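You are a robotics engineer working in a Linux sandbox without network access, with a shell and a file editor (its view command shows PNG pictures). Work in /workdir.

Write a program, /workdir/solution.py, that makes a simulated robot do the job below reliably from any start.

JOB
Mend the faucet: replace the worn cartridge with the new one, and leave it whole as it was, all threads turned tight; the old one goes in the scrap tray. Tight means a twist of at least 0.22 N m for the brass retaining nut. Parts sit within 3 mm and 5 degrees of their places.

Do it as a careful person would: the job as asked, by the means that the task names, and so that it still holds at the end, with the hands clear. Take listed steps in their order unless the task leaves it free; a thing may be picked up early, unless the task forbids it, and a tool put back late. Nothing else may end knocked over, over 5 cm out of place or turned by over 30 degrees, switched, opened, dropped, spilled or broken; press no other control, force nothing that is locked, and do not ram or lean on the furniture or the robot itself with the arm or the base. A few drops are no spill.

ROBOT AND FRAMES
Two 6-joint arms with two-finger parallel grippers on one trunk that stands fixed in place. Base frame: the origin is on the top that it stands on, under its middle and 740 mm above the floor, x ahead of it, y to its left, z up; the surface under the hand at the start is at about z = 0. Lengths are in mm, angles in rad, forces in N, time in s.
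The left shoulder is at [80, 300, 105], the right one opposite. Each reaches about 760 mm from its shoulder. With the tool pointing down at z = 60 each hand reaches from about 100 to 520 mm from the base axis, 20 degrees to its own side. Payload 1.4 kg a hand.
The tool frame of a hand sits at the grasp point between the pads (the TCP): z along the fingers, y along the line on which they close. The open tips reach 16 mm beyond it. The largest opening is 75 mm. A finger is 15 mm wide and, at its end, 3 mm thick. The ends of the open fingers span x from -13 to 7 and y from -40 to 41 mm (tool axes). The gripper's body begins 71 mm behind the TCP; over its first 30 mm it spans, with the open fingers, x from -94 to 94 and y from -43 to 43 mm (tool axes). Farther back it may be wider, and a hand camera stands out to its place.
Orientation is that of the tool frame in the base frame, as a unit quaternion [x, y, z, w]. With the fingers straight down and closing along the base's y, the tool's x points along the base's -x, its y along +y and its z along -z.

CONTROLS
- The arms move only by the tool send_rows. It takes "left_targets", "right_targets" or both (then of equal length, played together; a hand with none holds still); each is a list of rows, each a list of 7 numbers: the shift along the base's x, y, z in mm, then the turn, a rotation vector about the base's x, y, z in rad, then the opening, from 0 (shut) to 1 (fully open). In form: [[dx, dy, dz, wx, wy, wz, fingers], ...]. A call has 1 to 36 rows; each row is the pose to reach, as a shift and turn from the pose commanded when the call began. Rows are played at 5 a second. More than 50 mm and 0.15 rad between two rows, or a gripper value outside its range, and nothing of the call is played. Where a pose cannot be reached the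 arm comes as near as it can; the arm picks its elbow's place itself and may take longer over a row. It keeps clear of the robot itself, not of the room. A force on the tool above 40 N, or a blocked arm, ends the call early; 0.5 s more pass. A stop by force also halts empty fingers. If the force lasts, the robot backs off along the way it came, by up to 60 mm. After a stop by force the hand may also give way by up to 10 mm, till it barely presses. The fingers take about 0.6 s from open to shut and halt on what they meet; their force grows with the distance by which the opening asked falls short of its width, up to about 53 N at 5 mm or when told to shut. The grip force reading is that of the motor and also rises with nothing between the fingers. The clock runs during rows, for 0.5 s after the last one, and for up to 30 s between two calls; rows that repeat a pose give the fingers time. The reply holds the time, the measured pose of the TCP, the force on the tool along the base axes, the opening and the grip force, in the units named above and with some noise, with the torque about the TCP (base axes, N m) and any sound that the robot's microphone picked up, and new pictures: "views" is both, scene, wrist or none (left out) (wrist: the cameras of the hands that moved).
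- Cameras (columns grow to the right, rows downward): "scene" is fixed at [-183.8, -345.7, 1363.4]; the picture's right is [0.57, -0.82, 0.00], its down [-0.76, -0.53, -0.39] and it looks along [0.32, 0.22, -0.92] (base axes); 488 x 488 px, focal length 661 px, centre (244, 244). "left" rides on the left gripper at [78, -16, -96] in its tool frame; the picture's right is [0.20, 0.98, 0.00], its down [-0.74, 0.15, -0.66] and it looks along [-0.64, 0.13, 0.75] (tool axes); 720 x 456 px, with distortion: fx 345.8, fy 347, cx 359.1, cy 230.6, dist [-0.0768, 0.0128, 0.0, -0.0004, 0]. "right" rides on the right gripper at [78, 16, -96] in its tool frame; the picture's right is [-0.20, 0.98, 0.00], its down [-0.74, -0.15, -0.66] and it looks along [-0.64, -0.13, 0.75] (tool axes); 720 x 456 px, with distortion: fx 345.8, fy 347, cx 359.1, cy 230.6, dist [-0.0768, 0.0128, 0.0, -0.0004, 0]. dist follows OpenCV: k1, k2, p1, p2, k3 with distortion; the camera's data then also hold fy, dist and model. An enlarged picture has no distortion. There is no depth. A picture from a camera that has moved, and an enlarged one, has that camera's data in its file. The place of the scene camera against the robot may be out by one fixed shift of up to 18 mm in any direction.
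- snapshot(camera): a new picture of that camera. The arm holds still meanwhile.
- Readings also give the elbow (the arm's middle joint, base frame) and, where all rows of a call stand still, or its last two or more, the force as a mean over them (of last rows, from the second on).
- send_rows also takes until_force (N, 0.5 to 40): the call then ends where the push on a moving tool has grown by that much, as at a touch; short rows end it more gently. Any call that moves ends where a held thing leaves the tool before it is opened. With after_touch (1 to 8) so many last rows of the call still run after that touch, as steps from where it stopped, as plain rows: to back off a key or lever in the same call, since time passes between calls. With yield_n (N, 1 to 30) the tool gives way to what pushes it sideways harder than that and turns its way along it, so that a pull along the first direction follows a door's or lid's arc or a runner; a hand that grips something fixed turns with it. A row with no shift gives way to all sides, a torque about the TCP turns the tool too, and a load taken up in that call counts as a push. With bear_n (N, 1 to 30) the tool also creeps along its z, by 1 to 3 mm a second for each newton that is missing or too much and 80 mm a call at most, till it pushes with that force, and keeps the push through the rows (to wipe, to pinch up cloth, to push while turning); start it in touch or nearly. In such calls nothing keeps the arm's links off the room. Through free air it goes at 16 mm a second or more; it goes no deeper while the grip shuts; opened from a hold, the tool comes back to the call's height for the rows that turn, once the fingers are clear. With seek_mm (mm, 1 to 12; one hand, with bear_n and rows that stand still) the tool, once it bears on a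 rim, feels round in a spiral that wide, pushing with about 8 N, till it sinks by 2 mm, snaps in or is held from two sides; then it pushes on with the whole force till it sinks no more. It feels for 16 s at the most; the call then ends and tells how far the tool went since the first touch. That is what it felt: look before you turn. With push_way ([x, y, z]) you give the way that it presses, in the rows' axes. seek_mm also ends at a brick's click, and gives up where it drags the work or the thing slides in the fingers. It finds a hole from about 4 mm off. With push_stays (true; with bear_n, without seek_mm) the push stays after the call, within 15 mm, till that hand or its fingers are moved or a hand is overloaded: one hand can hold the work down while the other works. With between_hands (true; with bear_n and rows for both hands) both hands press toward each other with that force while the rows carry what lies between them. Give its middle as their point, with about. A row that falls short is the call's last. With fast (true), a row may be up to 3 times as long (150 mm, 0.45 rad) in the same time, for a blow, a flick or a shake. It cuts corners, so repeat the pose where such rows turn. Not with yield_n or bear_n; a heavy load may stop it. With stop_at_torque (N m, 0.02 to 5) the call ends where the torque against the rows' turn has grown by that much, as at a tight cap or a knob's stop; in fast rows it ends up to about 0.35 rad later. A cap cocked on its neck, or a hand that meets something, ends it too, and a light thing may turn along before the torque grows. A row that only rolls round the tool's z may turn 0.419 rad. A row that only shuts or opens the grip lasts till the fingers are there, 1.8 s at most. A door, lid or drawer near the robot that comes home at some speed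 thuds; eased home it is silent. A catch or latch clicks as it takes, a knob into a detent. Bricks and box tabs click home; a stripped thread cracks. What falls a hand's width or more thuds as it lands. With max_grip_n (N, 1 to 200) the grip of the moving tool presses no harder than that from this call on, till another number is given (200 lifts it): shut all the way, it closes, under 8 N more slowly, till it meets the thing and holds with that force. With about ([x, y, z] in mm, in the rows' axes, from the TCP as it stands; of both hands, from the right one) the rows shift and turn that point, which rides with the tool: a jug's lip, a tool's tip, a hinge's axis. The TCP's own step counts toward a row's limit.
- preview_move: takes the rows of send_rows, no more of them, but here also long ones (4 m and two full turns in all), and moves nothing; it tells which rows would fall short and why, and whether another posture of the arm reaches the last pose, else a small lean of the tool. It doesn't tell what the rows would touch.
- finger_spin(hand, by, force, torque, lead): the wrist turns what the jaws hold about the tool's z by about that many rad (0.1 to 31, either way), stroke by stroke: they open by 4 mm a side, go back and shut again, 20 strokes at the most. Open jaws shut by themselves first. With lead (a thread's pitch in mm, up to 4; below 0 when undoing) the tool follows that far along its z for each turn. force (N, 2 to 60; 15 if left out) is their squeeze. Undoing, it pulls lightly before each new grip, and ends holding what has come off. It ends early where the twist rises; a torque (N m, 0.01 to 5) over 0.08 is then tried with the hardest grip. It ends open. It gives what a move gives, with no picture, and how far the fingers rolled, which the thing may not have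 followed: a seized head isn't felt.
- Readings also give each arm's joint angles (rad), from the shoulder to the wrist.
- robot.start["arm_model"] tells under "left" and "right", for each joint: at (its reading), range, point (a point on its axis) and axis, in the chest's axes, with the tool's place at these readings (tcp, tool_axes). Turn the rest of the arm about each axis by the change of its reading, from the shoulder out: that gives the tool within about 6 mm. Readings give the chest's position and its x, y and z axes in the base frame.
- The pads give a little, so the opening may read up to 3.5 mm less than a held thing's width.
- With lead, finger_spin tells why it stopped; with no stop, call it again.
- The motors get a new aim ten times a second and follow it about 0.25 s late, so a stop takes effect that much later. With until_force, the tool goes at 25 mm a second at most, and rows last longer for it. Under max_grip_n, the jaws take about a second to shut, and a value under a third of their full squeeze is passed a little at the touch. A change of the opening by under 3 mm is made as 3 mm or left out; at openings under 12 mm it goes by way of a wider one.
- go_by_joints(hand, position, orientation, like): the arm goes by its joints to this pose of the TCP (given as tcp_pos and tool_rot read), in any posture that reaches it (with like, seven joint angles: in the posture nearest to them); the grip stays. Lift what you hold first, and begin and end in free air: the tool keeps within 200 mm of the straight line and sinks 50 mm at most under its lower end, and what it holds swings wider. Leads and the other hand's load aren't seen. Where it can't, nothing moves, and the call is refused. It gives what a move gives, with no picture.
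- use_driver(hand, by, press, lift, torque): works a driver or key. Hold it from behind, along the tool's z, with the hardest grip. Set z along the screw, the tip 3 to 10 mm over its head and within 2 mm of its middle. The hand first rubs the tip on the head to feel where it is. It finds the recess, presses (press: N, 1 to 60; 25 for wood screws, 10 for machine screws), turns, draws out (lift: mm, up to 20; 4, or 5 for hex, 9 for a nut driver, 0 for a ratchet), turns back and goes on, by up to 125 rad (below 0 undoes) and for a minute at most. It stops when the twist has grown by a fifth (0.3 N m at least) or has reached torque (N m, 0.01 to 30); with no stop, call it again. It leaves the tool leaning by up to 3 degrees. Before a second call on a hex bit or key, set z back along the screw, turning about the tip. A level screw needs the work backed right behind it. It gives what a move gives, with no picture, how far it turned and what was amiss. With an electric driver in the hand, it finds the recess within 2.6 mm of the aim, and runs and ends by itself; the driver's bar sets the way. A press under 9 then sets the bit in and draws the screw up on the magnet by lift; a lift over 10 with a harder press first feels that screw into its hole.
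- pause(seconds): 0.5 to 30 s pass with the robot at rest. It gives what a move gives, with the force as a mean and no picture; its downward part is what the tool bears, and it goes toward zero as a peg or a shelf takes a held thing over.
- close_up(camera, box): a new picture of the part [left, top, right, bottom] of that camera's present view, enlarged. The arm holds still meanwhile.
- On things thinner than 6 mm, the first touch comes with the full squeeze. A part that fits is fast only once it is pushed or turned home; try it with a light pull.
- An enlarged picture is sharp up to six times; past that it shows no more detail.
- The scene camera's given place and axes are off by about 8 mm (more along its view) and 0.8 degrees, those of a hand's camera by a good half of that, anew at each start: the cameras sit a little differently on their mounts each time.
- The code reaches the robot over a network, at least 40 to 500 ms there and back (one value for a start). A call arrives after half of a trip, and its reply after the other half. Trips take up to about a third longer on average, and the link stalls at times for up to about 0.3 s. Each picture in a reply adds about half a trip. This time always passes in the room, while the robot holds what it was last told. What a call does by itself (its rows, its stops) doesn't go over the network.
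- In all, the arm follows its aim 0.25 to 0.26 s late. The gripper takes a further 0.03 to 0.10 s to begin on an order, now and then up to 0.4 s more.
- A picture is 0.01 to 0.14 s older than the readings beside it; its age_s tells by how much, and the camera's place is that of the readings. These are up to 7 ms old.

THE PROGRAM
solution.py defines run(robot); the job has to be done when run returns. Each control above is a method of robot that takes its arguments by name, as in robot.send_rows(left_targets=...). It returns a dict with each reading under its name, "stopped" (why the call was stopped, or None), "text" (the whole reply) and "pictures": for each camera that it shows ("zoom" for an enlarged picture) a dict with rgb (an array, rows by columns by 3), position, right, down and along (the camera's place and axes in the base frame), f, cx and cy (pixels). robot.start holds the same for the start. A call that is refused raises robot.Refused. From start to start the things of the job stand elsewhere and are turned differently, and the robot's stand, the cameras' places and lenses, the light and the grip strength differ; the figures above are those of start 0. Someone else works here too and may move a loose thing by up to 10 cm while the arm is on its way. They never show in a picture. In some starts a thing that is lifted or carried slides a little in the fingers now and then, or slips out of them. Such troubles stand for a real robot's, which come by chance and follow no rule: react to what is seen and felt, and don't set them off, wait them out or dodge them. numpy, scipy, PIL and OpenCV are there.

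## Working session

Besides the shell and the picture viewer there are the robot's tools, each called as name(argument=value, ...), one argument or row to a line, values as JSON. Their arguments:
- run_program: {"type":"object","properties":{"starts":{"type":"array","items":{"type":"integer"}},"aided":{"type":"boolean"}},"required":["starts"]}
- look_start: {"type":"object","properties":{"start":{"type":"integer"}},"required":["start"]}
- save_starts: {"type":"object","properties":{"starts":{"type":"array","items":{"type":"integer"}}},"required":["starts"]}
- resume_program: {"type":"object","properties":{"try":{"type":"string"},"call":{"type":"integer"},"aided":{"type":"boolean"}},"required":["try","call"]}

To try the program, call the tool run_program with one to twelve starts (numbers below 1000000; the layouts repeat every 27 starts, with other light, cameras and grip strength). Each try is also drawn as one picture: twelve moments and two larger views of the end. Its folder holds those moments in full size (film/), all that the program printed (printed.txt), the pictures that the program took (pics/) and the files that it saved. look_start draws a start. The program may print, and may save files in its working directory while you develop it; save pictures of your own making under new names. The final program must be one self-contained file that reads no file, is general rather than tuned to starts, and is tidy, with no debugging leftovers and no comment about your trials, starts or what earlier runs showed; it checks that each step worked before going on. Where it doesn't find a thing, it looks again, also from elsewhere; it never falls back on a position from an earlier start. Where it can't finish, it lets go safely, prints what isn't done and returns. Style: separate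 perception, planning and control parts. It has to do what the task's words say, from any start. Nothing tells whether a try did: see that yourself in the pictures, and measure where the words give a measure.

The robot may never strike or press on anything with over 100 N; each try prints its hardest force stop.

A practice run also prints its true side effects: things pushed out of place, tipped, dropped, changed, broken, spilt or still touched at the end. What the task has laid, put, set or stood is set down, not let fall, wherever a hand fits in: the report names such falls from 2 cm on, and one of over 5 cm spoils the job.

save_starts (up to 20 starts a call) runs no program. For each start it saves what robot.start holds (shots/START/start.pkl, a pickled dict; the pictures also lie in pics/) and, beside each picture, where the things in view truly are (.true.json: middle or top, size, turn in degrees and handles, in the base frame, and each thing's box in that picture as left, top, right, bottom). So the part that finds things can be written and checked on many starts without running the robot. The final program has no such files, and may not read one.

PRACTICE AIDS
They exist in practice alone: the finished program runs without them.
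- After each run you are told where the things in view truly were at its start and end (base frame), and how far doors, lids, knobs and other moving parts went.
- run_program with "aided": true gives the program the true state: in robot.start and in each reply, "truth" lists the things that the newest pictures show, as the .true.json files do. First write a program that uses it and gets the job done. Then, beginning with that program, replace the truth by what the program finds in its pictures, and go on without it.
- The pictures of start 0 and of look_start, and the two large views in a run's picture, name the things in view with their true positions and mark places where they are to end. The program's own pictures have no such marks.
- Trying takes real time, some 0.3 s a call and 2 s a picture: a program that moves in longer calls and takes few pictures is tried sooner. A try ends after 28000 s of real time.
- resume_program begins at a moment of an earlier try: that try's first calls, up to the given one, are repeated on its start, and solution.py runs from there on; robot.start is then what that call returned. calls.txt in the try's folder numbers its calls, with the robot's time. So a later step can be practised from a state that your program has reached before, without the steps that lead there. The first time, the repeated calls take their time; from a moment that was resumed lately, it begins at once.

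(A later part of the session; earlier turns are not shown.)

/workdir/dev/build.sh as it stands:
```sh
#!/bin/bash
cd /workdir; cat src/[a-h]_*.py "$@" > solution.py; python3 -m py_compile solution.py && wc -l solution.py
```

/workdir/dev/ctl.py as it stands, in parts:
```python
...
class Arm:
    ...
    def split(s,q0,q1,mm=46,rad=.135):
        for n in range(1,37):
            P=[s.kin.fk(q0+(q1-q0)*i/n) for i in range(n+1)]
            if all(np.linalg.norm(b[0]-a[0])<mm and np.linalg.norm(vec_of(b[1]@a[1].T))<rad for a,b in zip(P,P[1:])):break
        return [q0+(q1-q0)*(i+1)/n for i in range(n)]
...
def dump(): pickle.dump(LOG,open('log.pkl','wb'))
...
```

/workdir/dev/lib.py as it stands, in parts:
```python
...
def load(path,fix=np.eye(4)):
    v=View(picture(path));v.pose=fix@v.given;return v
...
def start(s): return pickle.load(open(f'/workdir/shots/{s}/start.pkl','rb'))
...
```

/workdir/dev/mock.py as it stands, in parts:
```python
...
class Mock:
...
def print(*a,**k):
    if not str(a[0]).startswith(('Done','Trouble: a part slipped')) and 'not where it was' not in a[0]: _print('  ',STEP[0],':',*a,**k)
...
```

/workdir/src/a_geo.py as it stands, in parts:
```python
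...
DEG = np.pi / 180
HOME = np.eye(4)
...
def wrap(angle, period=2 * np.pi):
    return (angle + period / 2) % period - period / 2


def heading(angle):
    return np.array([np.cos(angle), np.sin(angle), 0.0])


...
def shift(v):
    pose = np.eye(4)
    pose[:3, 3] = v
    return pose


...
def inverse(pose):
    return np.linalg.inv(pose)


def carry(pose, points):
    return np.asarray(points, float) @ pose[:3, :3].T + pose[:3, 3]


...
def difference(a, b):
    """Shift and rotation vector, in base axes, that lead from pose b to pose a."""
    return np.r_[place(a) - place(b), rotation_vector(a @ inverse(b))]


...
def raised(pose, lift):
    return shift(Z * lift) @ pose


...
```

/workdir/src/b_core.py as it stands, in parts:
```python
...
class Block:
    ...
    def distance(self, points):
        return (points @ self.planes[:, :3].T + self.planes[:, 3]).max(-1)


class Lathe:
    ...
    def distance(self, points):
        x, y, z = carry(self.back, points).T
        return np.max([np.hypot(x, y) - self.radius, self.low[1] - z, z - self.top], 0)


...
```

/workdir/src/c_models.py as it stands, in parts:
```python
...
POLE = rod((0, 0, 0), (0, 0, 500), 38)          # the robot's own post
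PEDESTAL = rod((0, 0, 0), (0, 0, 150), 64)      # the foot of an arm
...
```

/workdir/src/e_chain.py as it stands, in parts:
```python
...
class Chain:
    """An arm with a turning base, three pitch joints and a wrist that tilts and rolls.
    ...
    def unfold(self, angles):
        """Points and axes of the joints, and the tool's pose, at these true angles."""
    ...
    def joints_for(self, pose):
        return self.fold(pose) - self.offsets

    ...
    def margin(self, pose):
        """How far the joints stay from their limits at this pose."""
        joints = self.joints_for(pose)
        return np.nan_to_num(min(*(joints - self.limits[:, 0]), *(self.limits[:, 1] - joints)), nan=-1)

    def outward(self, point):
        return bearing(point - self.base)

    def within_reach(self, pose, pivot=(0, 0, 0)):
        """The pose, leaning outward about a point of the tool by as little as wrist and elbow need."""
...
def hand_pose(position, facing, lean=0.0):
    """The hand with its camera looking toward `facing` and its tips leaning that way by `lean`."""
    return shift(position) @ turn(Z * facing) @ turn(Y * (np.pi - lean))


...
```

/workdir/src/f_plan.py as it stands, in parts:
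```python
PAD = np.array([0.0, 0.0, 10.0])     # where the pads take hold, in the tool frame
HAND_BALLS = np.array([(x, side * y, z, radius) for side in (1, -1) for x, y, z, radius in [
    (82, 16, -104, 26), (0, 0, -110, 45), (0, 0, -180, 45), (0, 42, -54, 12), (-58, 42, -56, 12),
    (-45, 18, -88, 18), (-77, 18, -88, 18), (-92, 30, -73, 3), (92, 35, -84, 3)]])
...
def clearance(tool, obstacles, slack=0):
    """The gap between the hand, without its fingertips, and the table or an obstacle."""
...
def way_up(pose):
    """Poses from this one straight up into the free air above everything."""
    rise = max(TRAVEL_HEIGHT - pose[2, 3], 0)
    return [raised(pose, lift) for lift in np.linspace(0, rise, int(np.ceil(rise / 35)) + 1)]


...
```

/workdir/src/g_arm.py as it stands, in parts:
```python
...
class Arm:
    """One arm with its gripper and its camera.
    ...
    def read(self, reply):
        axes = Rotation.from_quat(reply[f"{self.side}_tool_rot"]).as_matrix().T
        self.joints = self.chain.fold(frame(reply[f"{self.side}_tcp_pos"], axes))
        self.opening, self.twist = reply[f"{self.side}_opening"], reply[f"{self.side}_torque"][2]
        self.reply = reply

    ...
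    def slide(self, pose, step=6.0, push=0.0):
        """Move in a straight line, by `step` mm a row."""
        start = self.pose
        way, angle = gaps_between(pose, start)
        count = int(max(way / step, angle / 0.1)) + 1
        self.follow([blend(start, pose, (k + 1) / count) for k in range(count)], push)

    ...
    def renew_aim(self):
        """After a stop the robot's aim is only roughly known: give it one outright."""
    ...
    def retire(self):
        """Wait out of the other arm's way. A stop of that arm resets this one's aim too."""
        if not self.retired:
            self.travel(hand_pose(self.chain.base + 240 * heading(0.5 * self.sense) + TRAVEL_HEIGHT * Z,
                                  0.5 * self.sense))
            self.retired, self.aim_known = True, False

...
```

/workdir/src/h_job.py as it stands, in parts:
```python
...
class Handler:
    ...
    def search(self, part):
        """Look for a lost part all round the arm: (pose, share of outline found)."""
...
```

```bash
cd /workdir; f=$(ls runs/*/x3.pkl); echo $f; python3 - <<EOF
import pickle,numpy as np,re
out,_=pickle.load(open("$f","rb"))
for p,f,l,zs,t in out[:75]:
    r=np.hypot(p[0]-60,p[1]-300)
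    print('%.0f rel %.0f lean %.0f z %d..%d'%(r,np.degrees(f+.3),np.degrees(l),zs[0],zs[-1]),'|',re.sub(r'\s+',' ',t)[:170])
print(out[0][4]);print(out[8][4])
EOF
```

```text
runs/028_start0/x3.pkl
130 rel -100 lean 0 z 130..10 | left hand would fall short: row 9, 10, 11, 12, 13 (row 9: the arm would meet the robot's body; short by 9.0 mm and 0.0 rad; no clear posture reaches the last pose from he
130 rel -100 lean 15 z 110..10 | left hand would fall short: row 7, 8, 9, 10, 11 (row 7: the arm would meet the robot's body; short by 5.0 mm and 0.0 rad; no clear posture reaches the last pose from here
130 rel -60 lean 0 z 150..10 | every row is in reach
130 rel -60 lean 15 z 160..10 | left hand would fall short: row 11, 12, 13, 14, 15, 16 (row 11: the arm would meet the robot's body; short by 5.0 mm and 0.0 rad; another posture of the arm reaches the l
130 rel -60 lean 30 z 150..10 | left hand would fall short: row 8, 9, 10, 11, 12, 13, 14, 15 (row 8: the arm would meet the robot's body; short by 5.0 mm and 0.0 rad; another posture of the arm reaches 
130 rel -30 lean 0 z 150..10 | left hand would fall short: row 10, 11, 12, 13, 14, 15 (row 10: the arm would meet the robot's body; short by 10.0 mm and 0.0 rad; no clear posture reaches the last pose 
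130 rel -30 lean 15 z 170..10 | left hand would fall short: row 9, 10, 11, 12, 13, 14, 15, 16, 17 (row 9: the arm would meet the robot's body; short by 4.0 mm and 0.0 rad; no clear posture reaches the l
130 rel -30 lean 30 z 170..10 | left hand would fall short: row 7, 8, 9, 10, 11, 12, 13, 14, 15, 16, 17 (row 7: the arm would meet the robot's body; short by 4.0 mm and 0.0 rad; no clear posture reaches
130 rel 0 lean 0 z 150..10 | left hand would fall short: row 9, 10, 11, 12, 13, 14, 15 (row 9: the arm would meet the robot's body; short by 6.0 mm and 0.0 rad; no clear posture reaches the last pose
130 rel 0 lean 15 z 170..10 | left hand would fall short: row 8, 9, 10, 11, 12, 13, 14, 15, 16, 17 (row 8: the arm would meet the robot's body; short by 9.0 mm and 0.0 rad; no clear posture reaches th
130 rel 0 lean 30 z 170..10 | left hand would fall short: row 5, 6, 7, 8, 9, 10, 11, 12, 13, 14, 15, 16, 17 (row 5: the arm would meet the robot's body; short by 6.0 mm and 0.0 rad; no clear posture r
130 rel 30 lean 0 z 150..10 | every row is in reach
130 rel 30 lean 15 z 170..10 | every row is in reach
130 rel 30 lean 30 z 170..10 | left hand would fall short: row 17 (row 17: the arm would meet the robot's body; short by 13.0 mm and 0.0 rad; no clear posture reaches the last pose from here; it does w
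130 rel 60 lean 0 z 150..10 | every row is in reach
130 rel 60 lean 15 z 160..10 | left hand would fall short: row 12, 13, 14, 15, 16 (row 12: the arm would meet the robot's body; short by 6.0 mm and 0.0 rad; another posture of the arm reaches the last 
130 rel 60 lean 30 z 150..10 | left hand would fall short: row 9, 10, 11, 12, 13, 14, 15 (row 9: the arm would meet the robot's body; short by 8.0 mm and 0.0 rad; another posture of the arm reaches the
130 rel 100 lean 0 z 130..10 | left hand would fall short: row 8, 9, 10, 11, 12, 13 (row 8: the arm would meet the robot's body; short by 4.0 mm and 0.0 rad; another posture of the arm reaches the last
130 rel 100 lean 15 z 110..10 | left hand would fall short: row 7, 8, 9, 10, 11 (row 7: the arm would meet the robot's body; short by 5.0 mm and 0.0 rad; no clear posture reaches the last pose from here
150 rel -100 lean 0 z 140..10 | every row is in reach
150 rel -100 lean 15 z 130..10 | every row is in reach
150 rel -60 lean 0 z 150..10 | every row is in reach
150 rel -60 lean 15 z 170..10 | every row is in reach
150 rel -60 lean 30 z 160..10 | every row is in reach
150 rel -30 lean 0 z 160..10 | left hand would fall short: row 13, 14, 15, 16 (row 13: the arm would meet the robot's body; short by 5.0 mm and 0.0 rad; no clear posture reaches the last pose from here
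150 rel -30 lean 15 z 170..10 | left hand would fall short: row 11, 12, 13, 14, 15, 16, 17 (row 11: the arm would meet the robot's body; short by 6.0 mm and 0.0 rad; no clear posture reaches the last po
150 rel -30 lean 30 z 170..10 | left hand would fall short: row 9, 10, 11, 12, 13, 14, 15, 16, 17 (row 9: the arm would meet the robot's body; short by 8.0 mm and 0.0 rad; no clear posture reaches the l
150 rel 0 lean 0 z 160..10 | left hand would fall short: row 12, 13, 14, 15, 16 (row 12: the arm would meet the robot's body; short by 5.0 mm and 0.0 rad; no clear posture reaches the last pose from 
150 rel 0 lean 15 z 170..10 | left hand would fall short: row 9, 10, 11, 12, 13, 14, 15, 16, 17 (row 9: the arm would meet the robot's body; short by 8.0 mm and 0.0 rad; no clear posture reaches the l
150 rel 0 lean 30 z 170..10 | left hand would fall short: row 6, 7, 8, 9, 10, 11, 12, 13, 14, 15, 16, 17 (row 6: the arm would meet the robot's body; short by 11.0 mm and 0.0 rad; no clear posture rea
150 rel 30 lean 0 z 160..10 | every row is in reach
150 rel 30 lean 15 z 170..10 | every row is in reach
150 rel 30 lean 30 z 170..10 | left hand would fall short: row 17 (row 17: the arm would meet the robot's body; short by 13.0 mm and 0.0 rad; no clear posture reaches the last pose from here; it does w
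150 rel 60 lean 0 z 150..10 | every row is in reach
150 rel 60 lean 15 z 170..10 | every row is in reach
150 rel 60 lean 30 z 160..10 | every row is in reach
150 rel 100 lean 0 z 140..10 | every row is in reach
150 rel 100 lean 15 z 130..10 | every row is in reach
170 rel -100 lean 0 z 150..10 | every row is in reach
170 rel -100 lean 15 z 130..10 | every row is in reach
170 rel -60 lean 0 z 160..10 | every row is in reach
170 rel -60 lean 15 z 170..10 | every row is in reach
170 rel -60 lean 30 z 170..10 | every row is in reach
170 rel -30 lean 0 z 160..10 | every row is in reach
170 rel -30 lean 15 z 170..10 | left hand would fall short: row 15, 16, 17 (row 15: the arm would meet the robot's body; short by 9.0 mm and 0.0 rad; no clear posture reaches the last pose from here; it
170 rel -30 lean 30 z 170..10 | left hand would fall short: row 11, 12, 13, 14, 15, 16, 17 (row 11: the arm would meet the robot's body; short by 9.0 mm and 0.0 rad; another posture of the arm reaches t
170 rel 0 lean 0 z 160..10 | every row is in reach
170 rel 0 lean 15 z 170..10 | left hand would fall short: row 11, 12, 13, 14, 15, 16, 17 (row 11: the arm would meet the robot's body; short by 6.0 mm and 0.0 rad; no clear posture reaches the last po
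170 rel 0 lean 30 z 170..10 | left hand would fall short: row 7, 8, 9, 10, 11, 12, 13, 14, 15, 16, 17 (row 7: the arm would meet the robot's body; short by 9.0 mm and 0.0 rad; no clear posture reaches
170 rel 30 lean 0 z 160..10 | every row is in reach
170 rel 30 lean 15 z 170..10 | every row is in reach
170 rel 30 lean 30 z 170..10 | left hand would fall short: row 17 (row 17: the arm would meet the robot's body; short by 11.0 mm and 0.0 rad; no clear posture reaches the last pose from here; it does w
170 rel 60 lean 0 z 160..10 | every row is in reach
170 rel 60 lean 15 z 170..10 | every row is in reach
170 rel 60 lean 30 z 170..10 | every row is in reach
170 rel 100 lean 0 z 150..10 | every row is in reach
170 rel 100 lean 15 z 130..10 | every row is in reach
190 rel -100 lean 0 z 160..10 | every row is in reach
190 rel -100 lean 15 z 140..10 | every row is in reach
190 rel -100 lean 30 z 110..10 | every row is in reach
190 rel -60 lean 0 z 160..10 | every row is in reach
190 rel -60 lean 15 z 170..10 | every row is in reach
190 rel -60 lean 30 z 170..10 | every row is in reach
190 rel -30 lean 0 z 170..10 | every row is in reach
190 rel -30 lean 15 z 170..10 | every row is in reach
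190 rel -30 lean 30 z 170..10 | every row is in reach
190 rel 0 lean 0 z 170..10 | every row is in reach
190 rel 0 lean 15 z 170..10 | left hand would fall short: row 15, 16, 17 (row 15: the arm would meet the robot's body; short by 13.0 mm and 0.0 rad; no clear posture reaches the last pose from here; i
190 rel 0 lean 30 z 170..10 | left hand would fall short: row 9, 10, 11, 12, 13, 14, 15, 16, 17 (row 9: the arm would meet the robot's body; short by 10.0 mm and 0.0 rad; no clear posture reaches the 
190 rel 30 lean 0 z 170..10 | every row is in reach
190 rel 30 lean 15 z 170..10 | every row is in reach
190 rel 30 lean 30 z 170..10 | every row is in reach
190 rel 60 lean 0 z 160..10 | every row is in reach
190 rel 60 lean 15 z 170..10 | every row is in reach
190 rel 60 lean 30 z 170..10 | every row is in reach
left hand would fall short: row 9, 10, 11, 12, 13 (row 9: the arm would meet the robot's body; short by 9.0 mm and 0.0 rad; no clear posture reaches the last pose from here; it does with the tool turned by [0.122, 0.227, 0.0] rad about the base axes)
left hand would fall short: row 9, 10, 11, 12, 13, 14, 15 (row 9: the arm would meet the robot's body; short by 6.0 mm and 0.0 rad; no clear posture reaches the last pose from here; it does with the tool turned by [-0.244, 0.471, 0.0] rad about the base axes)
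```

```bash
cd /workdir; cat > dev/t78.py <<'EOF'
exec(open('/workdir/dev/lib.py').read())
import re
out,model=pickle.load(open('/workdir/runs/028_start0/x3.pkl','rb'))
c=Chain(model['left'],shift([0,0,105]))
obs=[([PEDESTAL],shift(c.base)),([POLE],HOME)]
def cl(t):
    centres=carry(t,HAND_BALLS[:,:3]);g=np.min([s[0].distance(carry(inverse(p),centres)) for s,p in obs],0)-HAND_BALLS[:,3];return g.min(),g.argmin()
for p,f,l,zs,t in out:
    m=re.search(r'\(row (\d+): (.*?);',t);r=np.linalg.norm(p-c.base);rel=np.degrees(wrap(f-c.outward(p)))
    k=int(m[1])-1 if m else len(zs)-1;T=hand_pose(p+Z*zs[k],f,l);g,i=cl(T)
    if m or g<8: print('r %.0f post %.0f rel %4.0f lean %2.0f z %3d'%(r,np.hypot(*p[:2]),rel,np.degrees(l),zs[k]),'REFUSED '+m[2][-12:] if m else 'ok'+' '*18,'model %.0f ball %d table %.0f'%(g,i,clearance(T,[])),c.joints_for(T))
EOF
python3 dev/t78.py
```

```text
r 130 post 320 rel -100 lean  0 z  50 REFUSED robot's body model 13 ball 12 table 92 [ 0.64 -0.56  2.52  1.18  1.57 -1.4 ]
r 130 post 320 rel -100 lean 15 z  50 REFUSED robot's body model 12 ball 13 table 90 [ 0.3  -0.54  2.49  1.24  1.31 -1.76]
r 130 post 320 rel  -60 lean  0 z  10 ok                   model 8 ball 9 table 52 [ 0.55 -0.37  2.59  0.92  1.57 -0.8 ]
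r 130 post 320 rel  -60 lean 15 z  60 REFUSED robot's body model 9 ball 1 table 100 [ 0.3  -0.61  2.49  1.14  1.34 -1.04]
r 130 post 320 rel  -60 lean 30 z  80 REFUSED robot's body model 4 ball 1 table 103 [-0.05 -0.68  2.45  1.26  1.06 -1.37]
r 130 post 320 rel  -30 lean  0 z  60 REFUSED robot's body model -12 ball 9 table 102 [ 0.43 -0.38  2.39  1.13  1.57 -0.39]
r 130 post 320 rel  -30 lean 15 z  90 REFUSED robot's body model -7 ball 0 table 130 [ 0.3  -0.65  2.38  1.17  1.44 -0.51]
r 130 post 320 rel  -30 lean 30 z 110 REFUSED robot's body model -17 ball 9 table 133 [ 0.06 -0.85  2.4   1.2   1.22 -0.69]
r 130 post 320 rel    0 lean  0 z  70 REFUSED robot's body model -2 ball 0 table 112 [ 0.3  -0.37  2.34  1.17  1.57  0.  ]
r 130 post 320 rel    0 lean 15 z 100 REFUSED robot's body model 3 ball 0 table 140 [ 0.3  -0.65  2.35  1.18  1.57  0.  ]
r 130 post 320 rel    0 lean 30 z 130 REFUSED robot's body model 3 ball 0 table 153 [ 0.3  -0.9   2.34  1.18  1.57  0.  ]
r 130 post 320 rel   30 lean  0 z  10 ok                   model -32 ball 0 table 52 [ 0.17 -0.3   2.55  0.89  1.57  0.39]
r 130 post 320 rel   30 lean 15 z  10 ok                   model -41 ball 0 table 50 [ 0.3  -0.6   2.69  0.83  1.7   0.51]
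r 130 post 320 rel   30 lean 30 z  10 REFUSED robot's body model -40 ball 0 table 33 [ 0.54 -0.89  2.81  0.83  1.93  0.7 ]
r 130 post 320 rel   60 lean 15 z  50 REFUSED robot's body model 9 ball 1 table 90 [ 0.3  -0.61  2.52  1.09  1.8   1.04]
r 130 post 320 rel   60 lean 30 z  70 REFUSED robot's body model 4 ball 1 table 93 [ 0.65 -0.68  2.49  1.23  2.09  1.37]
r 130 post 320 rel  100 lean  0 z  60 REFUSED robot's body model 13 ball 3 table 102 [-0.04 -0.56  2.49  1.22  1.57  1.41]
r 130 post 320 rel  100 lean 15 z  50 REFUSED robot's body model 12 ball 4 table 90 [ 0.3  -0.54  2.49  1.24  1.83  1.76]
r 150 post 327 rel  -30 lean  0 z  40 REFUSED robot's body model -14 ball 9 table 82 [ 0.42 -0.27  2.4   1.01  1.57 -0.41]
r 150 post 327 rel  -30 lean 15 z  70 REFUSED robot's body model -26 ball 9 table 110 [ 0.3  -0.55  2.43  1.04  1.44 -0.51]
r 150 post 327 rel  -30 lean 30 z  90 REFUSED robot's body model -31 ball 9 table 113 [ 0.1  -0.78  2.47  1.05  1.23 -0.65]
r 150 post 327 rel    0 lean  0 z  50 REFUSED robot's body model -20 ball 0 table 92 [ 0.3  -0.26  2.35  1.05  1.57  0.  ]
r 150 post 327 rel    0 lean 15 z  90 REFUSED robot's body model -7 ball 0 table 130 [ 0.3  -0.57  2.36  1.09  1.57  0.  ]
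r 150 post 327 rel    0 lean 30 z 120 REFUSED robot's body model -7 ball 0 table 143 [ 0.3  -0.83  2.37  1.08  1.57  0.  ]
r 150 post 327 rel   30 lean  0 z  10 ok                   model -14 ball 0 table 52 [ 0.18 -0.21  2.49  0.87  1.57  0.41]
r 150 post 327 rel   30 lean 15 z  10 ok                   model -26 ball 0 table 50 [ 0.3  -0.49  2.64  0.77  1.7   0.51]
r 150 post 327 rel   30 lean 30 z  10 REFUSED robot's body model -31 ball 0 table 33 [ 0.5  -0.77  2.78  0.72  1.91  0.65]
r 170 post 334 rel  -30 lean  0 z  10 ok                   model 5 ball 9 table 52 [ 0.41 -0.13  2.42  0.85  1.57 -0.42]
r 170 post 334 rel  -30 lean 15 z  30 REFUSED robot's body model -10 ball 9 table 70 [ 0.3  -0.43  2.52  0.82  1.44 -0.51]
r 170 post 334 rel  -30 lean 30 z  70 REFUSED robot's body model -17 ball 9 table 93 [ 0.13 -0.7   2.52  0.9   1.25 -0.62]
r 170 post 334 rel    0 lean  0 z  10 ok                   model -1 ball 0 table 52 [ 0.3  -0.11  2.41  0.85  1.57  0.  ]
r 170 post 334 rel    0 lean 15 z  70 REFUSED robot's body model -24 ball 0 table 110 [ 0.3  -0.47  2.39  0.96  1.57  0.  ]
r 170 post 334 rel    0 lean 30 z 110 REFUSED robot's body model -17 ball 0 table 133 [ 0.3  -0.75  2.4   0.98  1.57  0.  ]
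r 170 post 334 rel   30 lean  0 z  10 ok                   model 5 ball 0 table 52 [ 0.19 -0.13  2.42  0.85  1.57  0.42]
r 170 post 334 rel   30 lean 15 z  10 ok                   model -10 ball 0 table 50 [ 0.3  -0.39  2.59  0.72  1.7   0.51]
r 170 post 334 rel   30 lean 30 z  10 REFUSED robot's body model -17 ball 0 table 33 [ 0.47 -0.65  2.75  0.62  1.9   0.62]
r 190 post 343 rel  -30 lean 30 z  10 ok                   model -1 ball 9 table 33 [ 0.15 -0.53  2.7   0.54  1.25 -0.6 ]
r 190 post 343 rel    0 lean 15 z  30 REFUSED robot's body model -5 ball 0 table 70 [ 0.3  -0.34  2.48  0.75  1.57  0.  ]
r 190 post 343 rel    0 lean 30 z  90 REFUSED robot's body model -21 ball 0 table 113 [ 0.3  -0.67  2.45  0.84  1.57  0.  ]
r 190 post 343 rel   30 lean 30 z  10 ok                   model -1 ball 0 table 33 [ 0.45 -0.53  2.7   0.54  1.89  0.6 ]
r 210 post 353 rel    0 lean 30 z  60 REFUSED robot's body model -2 ball 0 table 83 [ 0.3  -0.57  2.53  0.66  1.57  0.  ]
r 204 post 141 rel  -50 lean  0 z  10 ok                   model 8 ball 15 table 52 [ 1.52 -0.03  2.33  0.84  1.57 -0.73]
r 204 post 141 rel  100 lean  0 z  10 ok                   model -1 ball 9 table 52 [ 1.16 -0.16  2.45  0.86  1.57  1.53]
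r 240 post 148 rel  100 lean  0 z  10 ok                   model 3 ball 9 table 52 [ 1.09 -0.02  2.32  0.84  1.57  1.56]
r 308 post 130 rel -100 lean  0 z  10 ok                   model -2 ball 15 table 52 [ 1.48  0.22  2.05  0.87  1.57 -1.6 ]
r 308 post 130 rel   50 lean  0 z  10 ok                   model -9 ball 9 table 52 [1.24 0.34 1.89 0.91 1.57 0.77]
r 308 post 130 rel  100 lean  0 z  10 ok                   model -13 ball 0 table 52 [1.2  0.22 2.05 0.87 1.57 1.6 ]
r 369 post 152 rel   50 lean  0 z  10 ok                   model 6 ball 9 table 52 [1.27 0.55 1.58 1.01 1.57 0.79]
r 171 post 153 rel -100 lean  0 z 150 REFUSED he shoulder) model 43 ball 4 table 192 [ 1.71 -0.39  2.04  1.49  1.57 -1.49]
r 171 post 153 rel    0 lean  0 z  10 ok                   model 1 ball 0 table 52 [ 1.45 -0.11  2.4   0.85  1.57  0.  ]
r 171 post 153 rel  100 lean  0 z  10 REFUSED robot's body model 27 ball 9 table 52 [ 1.19 -0.31  2.55  0.89  1.57  1.49]
```

```bash
cd /workdir; cat > dev/x4.py <<'EOF'


import pickle, re
def run(robot):
    out = []
    right, left = Arm(robot, "right"), Arm(robot, "left")
    for arm in (right, left):
        arm.slide(hand_pose(arm.chain.base + (270, 0, 170), 0), step=40); arm.retire(); arm.renew_aim()
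    def column(arm, point, facing, lean):
        c = arm.chain; origin = c.unfold(arm.aim)[2]
        poses = [hand_pose(point + Z * z, facing, lean) for z in np.arange(105, 14, -10)]
        poses = [p for p in poses if c.margin(p) > 0.02]
        if len(poses) < 4: return
        way = [c.unfold(q)[2] for q in np.linspace(arm.aim, c.joints_for(c.within_reach(raised(poses[0], 110))), 6)[1:]]
        r = robot.preview_move(**{arm.side + "_targets": [[*difference(p, origin).tolist(), 0.8] for p in way + poses]})
        out.append((arm.side, point, facing, lean, poses, r["text"]))
    for az in (0.75, -0.3):
        for r in (95, 115, 130, 150, 175):
            for rel in range(-110, 111, 20):
                for lean in (-28, -14, 0, 14):
                    column(right, right.chain.base + r * heading(az), az + rel * DEG, lean * DEG)
    for az in (0.4, 0.75, 1.2):
        for r in (110, 127, 160, 200):
            p = right.chain.base + r * heading(az)
            for rel in (-90, -45, 0, 45, 90):
                for lean in (0, 28):
                    column(left, p, left.chain.outward(p) + rel * DEG, lean * DEG)
    for p in ((100, -100), (130, -70), (150, -40), (130, 0), (90, -140), (60, -120), (110, -160), (40, -100)):
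        p = np.array([*p, 0.0])
        for rel in range(-110, 111, 20):
            for lean in (-14, 0, 28):
                column(right, p, right.chain.outward(p) + rel * DEG, lean * DEG)
    pickle.dump((out, robot.start["arm_model"]), open("x4.pkl", "wb"))
EOF
bash dev/build.sh dev/x4.py; grep -B6 -A3 "short by 16.0 mm and 0.0" runs/*/log.txt | cut -c1-200
```

```text
2185 solution.py
runs/035_start77/log.txt-253 t=529     suspects [184 -289 18] [173 -323 18] T [166.0, -308.0, 18.0] yaw -27.0 tilt 90 z [-3.0, 38.0]
runs/035_start77/log.txt-254 t=532     travel right [176 -85 226] [-1.9 -2.4 -2.1 -0.3 0.8 0.5]
runs/035_start77/log.txt-257 t=538     travel right [189 -506 226] [-5.5 1.8 -6.2 0.7 1.8 -0.5]
runs/035_start77/log.txt-259 t=538     identify [255, 258] [184 -289 18] 0.76 [175 -307 20] tilt 88 T [166.0, -308.0, 18.0] yaw -27.0 tilt 90 z [-3.0, 38.0]
runs/035_start77/log.txt-259 t=538     novelty 0.10
runs/035_start77/log.txt-259 t=538   pick right new cartridge lean 75 at [175 -307 20] tilt 88
runs/035_start77/log.txt:260 t=545     ! send_rows right hand out of reach, approached as far as the arm can: row 15 (row 15: the arm would meet the robot's body; short by 16.0 mm and 0.0 rad)
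runs/035_start77/log.txt-260 t=545 Trouble: a pose is out of reach.
runs/035_start77/log.txt-260 t=545   pick right new cartridge lean 120 at [175 -307 20] tilt 88
runs/035_start77/log.txt-263 t=553     travel right [188 -279 78] [0.2 -2.8 -0.2 -1.5 -0.3 -0.0]
```

run_program(
  starts=[0],
  aided=true,
)

```text
start 0: the program crashed; ended at 13 s after 10 calls; force stops 0; side effects: none; picture: runs/038_start0/film.png
truly, at the start (base frame, mm): old kitchen faucet middle [222.0, -81.0, 64.0], turned -83.0 degrees; new cartridge middle [321.0, -406.0, 38.0], turned -43.0 degrees; chrome dome middle [191.0, -158.0, 129.0], turned -83.0 degrees; faucet lever middle [158.0, -162.0, 155.0], turned -83.0 degrees; faucet scrap top [295.0, 271.0, 4.0], turned -125.0 degrees; scrap tray middle [295.0, 271.0, 15.0], turned -125.0 degrees; spare part board middle [281.0, -294.0, 8.0], turned -99.0 degrees; leaflet middle [551.0, 87.0, 133.0], turned -89.0 degrees; work light cord middle [819.0, -386.0, 52.0]
truly, at the end (base frame, mm): old kitchen faucet middle [222.0, -81.0, 64.0], turned -83.0 degrees; new cartridge middle [321.0, -406.0, 38.0], turned -43.0 degrees; chrome dome middle [191.0, -158.0, 129.0], turned -83.0 degrees; faucet lever middle [158.0, -162.0, 155.0], turned -83.0 degrees; faucet scrap top [295.0, 271.0, 4.0], turned -125.0 degrees; spare part board middle [281.0, -294.0, 8.0], turned -99.0 degrees; scrap tray middle [295.0, 271.0, 15.0], turned -125.0 degrees; leaflet middle [551.0, 87.0, 133.0], turned -89.0 degrees
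Traceback (most recent call last):
  File "solution.py", line 2173, in run
    column(right, right.chain.base + r * heading(az), az + rel * DEG, lean * DEG)
    ~~~~~~^^^^^^^^^^^^^^^^^^^^^^^^^^^^^^^^^^^^^^^^^^^^^^^^^^^^^^^^^^^^^^^^^^^^^^^
  File "solution.py", line 2166, in column
    way = [c.unfold(q)[2] for q in np.linspace(arm.aim, c.joints_for(c.within_reach(raised(poses[0], 110))), 6)[1:]]
                                                                     ~~~~~~~~~~~~~~^^^^^^^^^^^^^^^^^^^^^^^
  File "solution.py", line 1048, in within_reach
    raise Trouble("a pose is out of reach")
<run_path>.Trouble: a pose is out of reach
```

```bash
cd /workdir; python3 - <<'EOF'
s=open('dev/x4.py').read()
old=s[s.index("        poses = [hand_pose(point"):s.index("        r = robot.preview_move")]
new='''        low = [hand_pose(point + Z * z, facing, lean) for z in np.arange(65, 14, -10)]
        if min(c.margin(p) for p in low[2:]) < 0.03: return
        try: poses = [c.within_reach(p, PAD) for p in way_up(low[0])[:0:-1] + low]
        except Trouble: return out.append((arm.side, point, facing, lean, low, "no way"))
        way = [c.unfold(q)[2] for q in np.linspace(arm.aim, c.joints_for(poses[0]), 6)[1:]]
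'''
open('dev/x4.py','w').write(s.replace(old,new))
EOF
bash dev/build.sh dev/x4.py; cat > /tmp/chk.py <<'EOF'
exec(open('/workdir/dev/mock.py').read().split("STEP=['']")[0])
n=[0]
def pv(s,**k): n[0]+=1; assert np.isfinite(list(k.values())[0]).all(); return dict(text='x')
Mock.preview_move=pv
exec(open('/workdir/dev/x4.py').read()); G=[];M=Mock(0);os.chdir('/tmp');run(M);print(n)
EOF
python3 /tmp/chk.py
```

```text
2186 solution.py
[658]
```

run_program(
  starts=[0],
  aided=true,
)

```text
start 0: the program ran to its end; ended at 109 s after 668 calls; force stops 0; side effects: none; picture: runs/039_start0/film.png
truly, at the start (base frame, mm): old kitchen faucet middle [222.0, -81.0, 64.0], turned -83.0 degrees; new cartridge middle [321.0, -406.0, 38.0], turned -43.0 degrees; chrome dome middle [191.0, -158.0, 129.0], turned -83.0 degrees; faucet lever middle [158.0, -162.0, 155.0], turned -83.0 degrees; faucet scrap top [295.0, 271.0, 4.0], turned -125.0 degrees; scrap tray middle [295.0, 271.0, 15.0], turned -125.0 degrees; spare part board middle [281.0, -294.0, 8.0], turned -99.0 degrees; leaflet middle [551.0, 87.0, 133.0], turned -89.0 degrees; work light cord middle [819.0, -386.0, 52.0]
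truly, at the end (base frame, mm): old kitchen faucet middle [222.0, -81.0, 64.0], turned -83.0 degrees; new cartridge middle [321.0, -406.0, 38.0], turned -43.0 degrees; chrome dome middle [191.0, -158.0, 129.0], turned -83.0 degrees; faucet lever middle [158.0, -162.0, 155.0], turned -83.0 degrees; faucet scrap top [295.0, 271.0, 4.0], turned -125.0 degrees; spare part board middle [281.0, -294.0, 8.0], turned -99.0 degrees; scrap tray middle [295.0, 271.0, 15.0], turned -125.0 degrees; leaflet middle [551.0, 87.0, 133.0], turned -89.0 degrees
```

```bash
cd /workdir; ls; ls dev bak | head -150; wc -l src/*.py; cat dev/t78.py; echo ------; cat dev/x4.py
```

```text
__pycache__
bak
dev
m0.png
m1.png
m2.png
mont.py
pics
runs
shots
solution.py
src
start0
v.png
bak:
dbg.py
mock.py
mock2.py
solution_037.py
src_029
src_032
src_033
src_034
src_035
src_036
src_037

dev:
all.py
build.sh
calls.py
cfg.json
ctl.py
dbg.py
dims.json
e1.py
e10.py
e11.py
e12.py
e13.py
e14.py
e15.py
e16.py
e2.py
e3.py
e4.py
e5.py
e6.py
e7.py
e8.py
e9.py
keep_024.py
kin.py
lg.sh
lib.py
lint.py
mk.sh
mock.py
mock0.py
mockdbg.py
mocks.sh
model.py
off.py
pics.py
show.py
slips.py
sub.py
t1.py
t10.py
t11.py
t12.py
t13.py
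t14.py
t15.py
t16.py
t17.py
t18.py
t19.py
t2.py
t20.py
t21.py
t22.py
t23.py
t24.py
t25.py
t26.py
t3.py
t30.py
t31.py
t32.py
t4.py
t40.py
t41.py
t42.py
t43.py
t44.py
t45.py
t46.py
t47.py
t48.py
t49.py
t5.py
t50.py
t51.py
t52.py
t53.py
t54.py
t55.py
t56.py
t57.py
t58.py
t59.py
t6.py
t60.py
t61.py
t62.py
t63.py
t64.py
t65.py
t66.py
t67.py
t68.py
t69.py
t7.py
t70.py
t71.py
t72.py
t73.py
t74.py
t75.py
t76.py
t77.py
t78.py
t8.py
t9.py
taken
tr.sh
vis.py
x1.py
x2.py
x3.py
x4.py
x_room.py
   123 src/a_geo.py
   298 src/b_core.py
    62 src/c_models.py
   199 src/d_find.py
   289 src/d_world.py
    86 src/e_chain.py
   321 src/f_plan.py
   198 src/g_arm.py
   576 src/h_job.py
  2152 total
exec(open('/workdir/dev/lib.py').read())
import re
out,model=pickle.load(open('/workdir/runs/028_start0/x3.pkl','rb'))
c=Chain(model['left'],shift([0,0,105]))
obs=[([PEDESTAL],shift(c.base)),([POLE],HOME)]
def cl(t):
    centres=carry(t,HAND_BALLS[:,:3]);g=np.min([s[0].distance(carry(inverse(p),centres)) for s,p in obs],0)-HAND_BALLS[:,3];return g.min(),g.argmin()
for p,f,l,zs,t in out:
    m=re.search(r'\(row (\d+): (.*?);',t);r=np.linalg.norm(p-c.base);rel=np.degrees(wrap(f-c.outward(p)))
    k=int(m[1])-1 if m else len(zs)-1;T=hand_pose(p+Z*zs[k],f,l);g,i=cl(T)
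    if m or g<8: print('r %.0f post %.0f rel %4.0f lean %2.0f z %3d'%(r,np.hypot(*p[:2]),rel,np.degrees(l),zs[k]),'REFUSED '+m[2][-12:] if m else 'ok'+' '*18,'model %.0f ball %d table %.0f'%(g,i,clearance(T,[])),c.joints_for(T))
------


import pickle, re
def run(robot):
    out = []
    right, left = Arm(robot, "right"), Arm(robot, "left")
    for arm in (right, left):
        arm.slide(hand_pose(arm.chain.base + (270, 0, 170), 0), step=40); arm.retire(); arm.renew_aim()
    def column(arm, point, facing, lean):
        c = arm.chain; origin = c.unfold(arm.aim)[2]
        low = [hand_pose(point + Z * z, facing, lean) for z in np.arange(65, 14, -10)]
        if min(c.margin(p) for p in low[2:]) < 0.03: return
        try: poses = [c.within_reach(p, PAD) for p in way_up(low[0])[:0:-1] + low]
        except Trouble: return out.append((arm.side, point, facing, lean, low, "no way"))
        way = [c.unfold(q)[2] for q in np.linspace(arm.aim, c.joints_for(poses[0]), 6)[1:]]
        r = robot.preview_move(**{arm.side + "_targets": [[*difference(p, origin).tolist(), 0.8] for p in way + poses]})
        out.append((arm.side, point, facing, lean, poses, r["text"]))
    for az in (0.75, -0.3):
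        for r in (95, 115, 130, 150, 175):
            for rel in range(-110, 111, 20):
                for lean in (-28, -14, 0, 14):
                    column(right, right.chain.base + r * heading(az), az + rel * DEG, lean * DEG)
    for az in (0.4, 0.75, 1.2):
        for r in (110, 127, 160, 200):
            p = right.chain.base + r * heading(az)
            for rel in (-90, -45, 0, 45, 90):
                for lean in (0, 28):
                    column(left, p, left.chain.outward(p) + rel * DEG, lean * DEG)
    for p in ((100, -100), (130, -70), (150, -40), (130, 0), (90, -140), (60, -120), (110, -160), (40, -100)):
        p = np.array([*p, 0.0])
        for rel in range(-110, 111, 20):
            for lean in (-14, 0, 28):
                column(right, p, right.chain.outward(p) + rel * DEG, lean * DEG)
    pickle.dump((out, robot.start["arm_model"]), open("x4.pkl", "wb"))
```

```bash
cd /workdir; cat src/e_chain.py; echo; cat src/c_models.py
```

```text
# ============================================================================
# Planning: kinematics, calibration, grips, routes and parking places
# ============================================================================

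class Chain:
    """An arm with a turning base, three pitch joints and a wrist that tilts and rolls.

    `offsets` are what the joints' true angles differ from their readings. The methods
    take and give readings, and poses of where the tool truly is.
    """

    def __init__(self, model, chest):
        used = [i for i, axis in enumerate(model["axis"]) if any(axis)]
        self.zero, self.limits, points, axes = (np.array(model[k])[used] for k in ("at", "range", "point", "axis"))
        self.points, self.axes = carry(chest, points), unit(axes) @ chest[:3, :3].T
        self.tool = chest @ frame(model["tcp"], model["tool_axes"])
        self.offsets = np.zeros(6)
        self.limits[0], self.limits[2, 0] = (-1.55, 1.55), 0.5    # the arm stays ahead of the post, its elbow bent
        hanging = np.array([0, *self.zero[1:3], np.pi - self.zero[1:3].sum(), np.pi / 2, 0])
        self.zero, (self.points, self.axes, self.tool) = hanging, self.unfold(hanging)
        self.base = self.points[0] * (1, 1, 0)
        self.wrist = np.array([*self.points[5, :2], self.points[4, 2]])

    def unfold(self, angles):
        """Points and axes of the joints, and the tool's pose, at these true angles."""
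        motion, points, axes = np.eye(4), [], []
        for point, axis, angle in zip(self.points, self.axes, angles - self.zero):
            points.append(carry(motion, point))
            axes.append(motion[:3, :3] @ axis)
            motion = motion @ turn(axis * angle, point)
        return np.array(points), np.array(axes), motion @ self.tool

    def fold(self, pose):
        """The true angles that put the tool at this pose; NaN where it is too far."""
        motion = pose @ inverse(self.tool)
        out = carry(motion, self.wrist) - self.points[0]
        r = turn(-Z * bearing(out)) @ motion
        pitch, tilt, roll = np.arctan2(r[0, 2], r[2, 2]), -np.arcsin(r[1, 2]), np.arctan2(r[1, 0], r[1, 1])
        first, upper, fore, last = (complex(x, -z) for x, _, z in np.diff([*self.points[:4], self.wrist], axis=0))
        span = complex(np.hypot(*out[:2]), -out[2]) - first - last * np.exp(1j * pitch)
        cosine = (abs(span) ** 2 - abs(upper) ** 2 - abs(fore) ** 2) / (2 * abs(upper * fore))
        if abs(cosine) > 1:
            return np.full(6, np.nan)
        elbow = np.arccos(cosine) - np.angle(fore / upper)
        shoulder = np.angle(span / (upper + fore * np.exp(1j * elbow)))
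        turns = [bearing(out), shoulder, elbow, wrap(pitch - shoulder - elbow), tilt, roll]
        return self.zero + turns * np.sign(self.axes.sum(1))

    def pose_at(self, joints):
        return self.unfold(joints + self.offsets)[2]

    def joints_for(self, pose):
        return self.fold(pose) - self.offsets

    def jacobian(self, joints, point):
        points, axes, _ = self.unfold(joints + self.offsets)
        return np.vstack([np.cross(axes, point - points).T, axes.T])

    def margin(self, pose):
        """How far the joints stay from their limits at this pose."""
        joints = self.joints_for(pose)
        return np.nan_to_num(min(*(joints - self.limits[:, 0]), *(self.limits[:, 1] - joints)), nan=-1)

    def outward(self, point):
        return bearing(point - self.base)

    def within_reach(self, pose, pivot=(0, 0, 0)):
        """The pose, leaning outward about a point of the tool by as little as wrist and elbow need."""
        axis = heading(self.outward(carry(pose @ inverse(self.tool), self.wrist)) - np.pi / 2)
        for lean in np.arange(0, 1.2, 0.005):
            leaning = turn(axis * lean, carry(pose, pivot)) @ pose
            elbow, wrist = self.joints_for(leaning)[2:4]
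            if elbow >= self.limits[2, 0] + 0.03 and wrist <= self.limits[3, 1] - 0.03:
                return leaning
        raise Trouble("a pose is out of reach")


def hand_pose(position, facing, lean=0.0):
    """The hand with its camera looking toward `facing` and its tips leaning that way by `lean`."""
    return shift(position) @ turn(Z * facing) @ turn(Y * (np.pi - lean))


def facing_of(tool):
    return bearing(tool[:3, 1]) - np.pi / 2



# The faucet and its parts, each in the frame of the whole faucet: the origin is on the
# table under the body, the spout points along -x and the lever along -y.

def rod(a, b, radius, spacing=3.0):
    axis = np.subtract(b, a)
    length = np.linalg.norm(axis)
    return Lathe([(0, 0), (radius, 0), (radius, length), (0, length)],
                 shift(a) @ turn(turn_between(Z, axis)), spacing)


def spot(x, y, z, radius):
    return Lathe([(0, -0.4), (radius, -0.4), (radius, 0, True), (0, 0)], shift([x, y, z]), 1.0)


def arc(centre, radii, first, last, count=10):
    angles = np.linspace(first, last, count) * DEG
    return [tuple(np.add(centre, np.multiply(radii, (np.cos(a), np.sin(a))))) for a in angles]


SLAB = Block.prism(rectangle(240, 180, middle=(-70, 40)), 0.5, 30, spacing=4.0)
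BODY = Lathe([(0, 30), (31.15, 30), (31.15, 35, True), (24.4, 40.1, True), (24.4, 115.5, True), (21.4, 115, True),
              (21.35, 120.9, True), (19.3, 121.5, True), (19.5, 111), (17.5, 110), (17.5, 81), (0, 81)])
SPOUT = rod((-22, 0, 53.8), (-160, 0, 115.1), 10.6)
NOZZLE = Block([(x, y, z) for x in (-190, -160) for y in (-11, 11) for z in (85, 127)])
FAUCET = [SLAB, BODY, SPOUT]
TRAY = [Block.prism(rectangle(width, length, middle=np.multiply(side, middle)), 0, 30)
        for width, length, middle in ((4, 150, (53, 0)), (110, 4, (0, 73))) for side in (1, -1)]
POLE = rod((0, 0, 0), (0, 0, 500), 38)          # the robot's own post
PEDESTAL = rod((0, 0, 0), (0, 0, 150), 64)      # the foot of an arm

CARTRIDGE = [Lathe([(0, 81), (16, 81), (17.4, 84.2, True), (17.4, 112.1, True), (12, 113.4, True),
                    (11.75, 132.8, True), (10.9, 134.1, True), (0, 134.1)], spacing=1.5),
             rod(Z * 134.1, Z * 155.4, 5.6)]

HEXAGON = [18.5 * heading(a)[:2] for a in np.arange(30, 360, 60) * DEG]
NUT = [Lathe([(12.4, 111, True), (18.2, 111), (19.1, 111.8, True), (19.2, 121.3, True), (12.5, 121.3)], spacing=1.5),
       Block.prism(HEXAGON, 121.3, 133.25, spacing=1.5), spot(0, 0, 133.35, 12.4)]

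DOME = [Lathe([(22.6, 115, True), (24.9, 115, True), *arc((13.8, 129.5), (11.1, 13.15), 0, 90, 30),
               (8.4, 142.65, True), (8.4, 140), (21, 131.2, True)], spacing=1.5)]

ARM_SECTION = [(8.1, 162.7), (5, 165.95), (-5, 165.95), (-8.1, 162.7), (-5, 157.5), (5, 157.5)]
LEVER_ARM = Block.between(*([(x, y, z) for x, z in ARM_SECTION] for y in (-14, -85)), spacing=3.0)
LEVER = [Lathe([(0, 144), (16.2, 144, True), (18, 145.8, True), (18, 162.75, True), (14.9, 167, True), (0, 167)],
               spacing=1.5), LEVER_ARM, spot(-5, 0, 167, 2.9), spot(5, 0, 167, 2.9)]

HOUSING = Block.prism(rectangle(120, 120, middle=(-32, 0)), -101, -71)     # the gripper's body, in the tool frame


def fingers(opening):
    """Both fingers in the tool frame."""
    corners = np.array([(6.5, 0, 15), (6.3, 3.4, 15.1), (6.8, 7.8, -11.6), (7.1, 22.9, -48.4), (-6.7, 0.3, 14.9),
                        (-56, 2.9, -41.5), (9.8, 3.8, -62), (-6.7, 3.4, 14.9), (-66, 24, -62), (8, 25, -62),
                        (-66, 4, -62), (-28, 7.8, -11.6), (8, 1.5, -11.6), (-29, 1.5, -11.6)])
    solids = []
    for side in (1, -1):
        c = (corners + Y * opening / 2) * (1, side, 1)
        solids.append(Block(c[[0, 1, 2, 4, 7, 11, 12, 13]], [c[[1, 2]], c[[0, 4]], c[[0, 6]]], spacing=1.5))
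        solids.append(Block(c[[2, 3, 5, 6, 8, 9, 10, 11, 12, 13]], [c[[2, 3]], c[[4, 5]]], spacing=1.5))
    return solids
```

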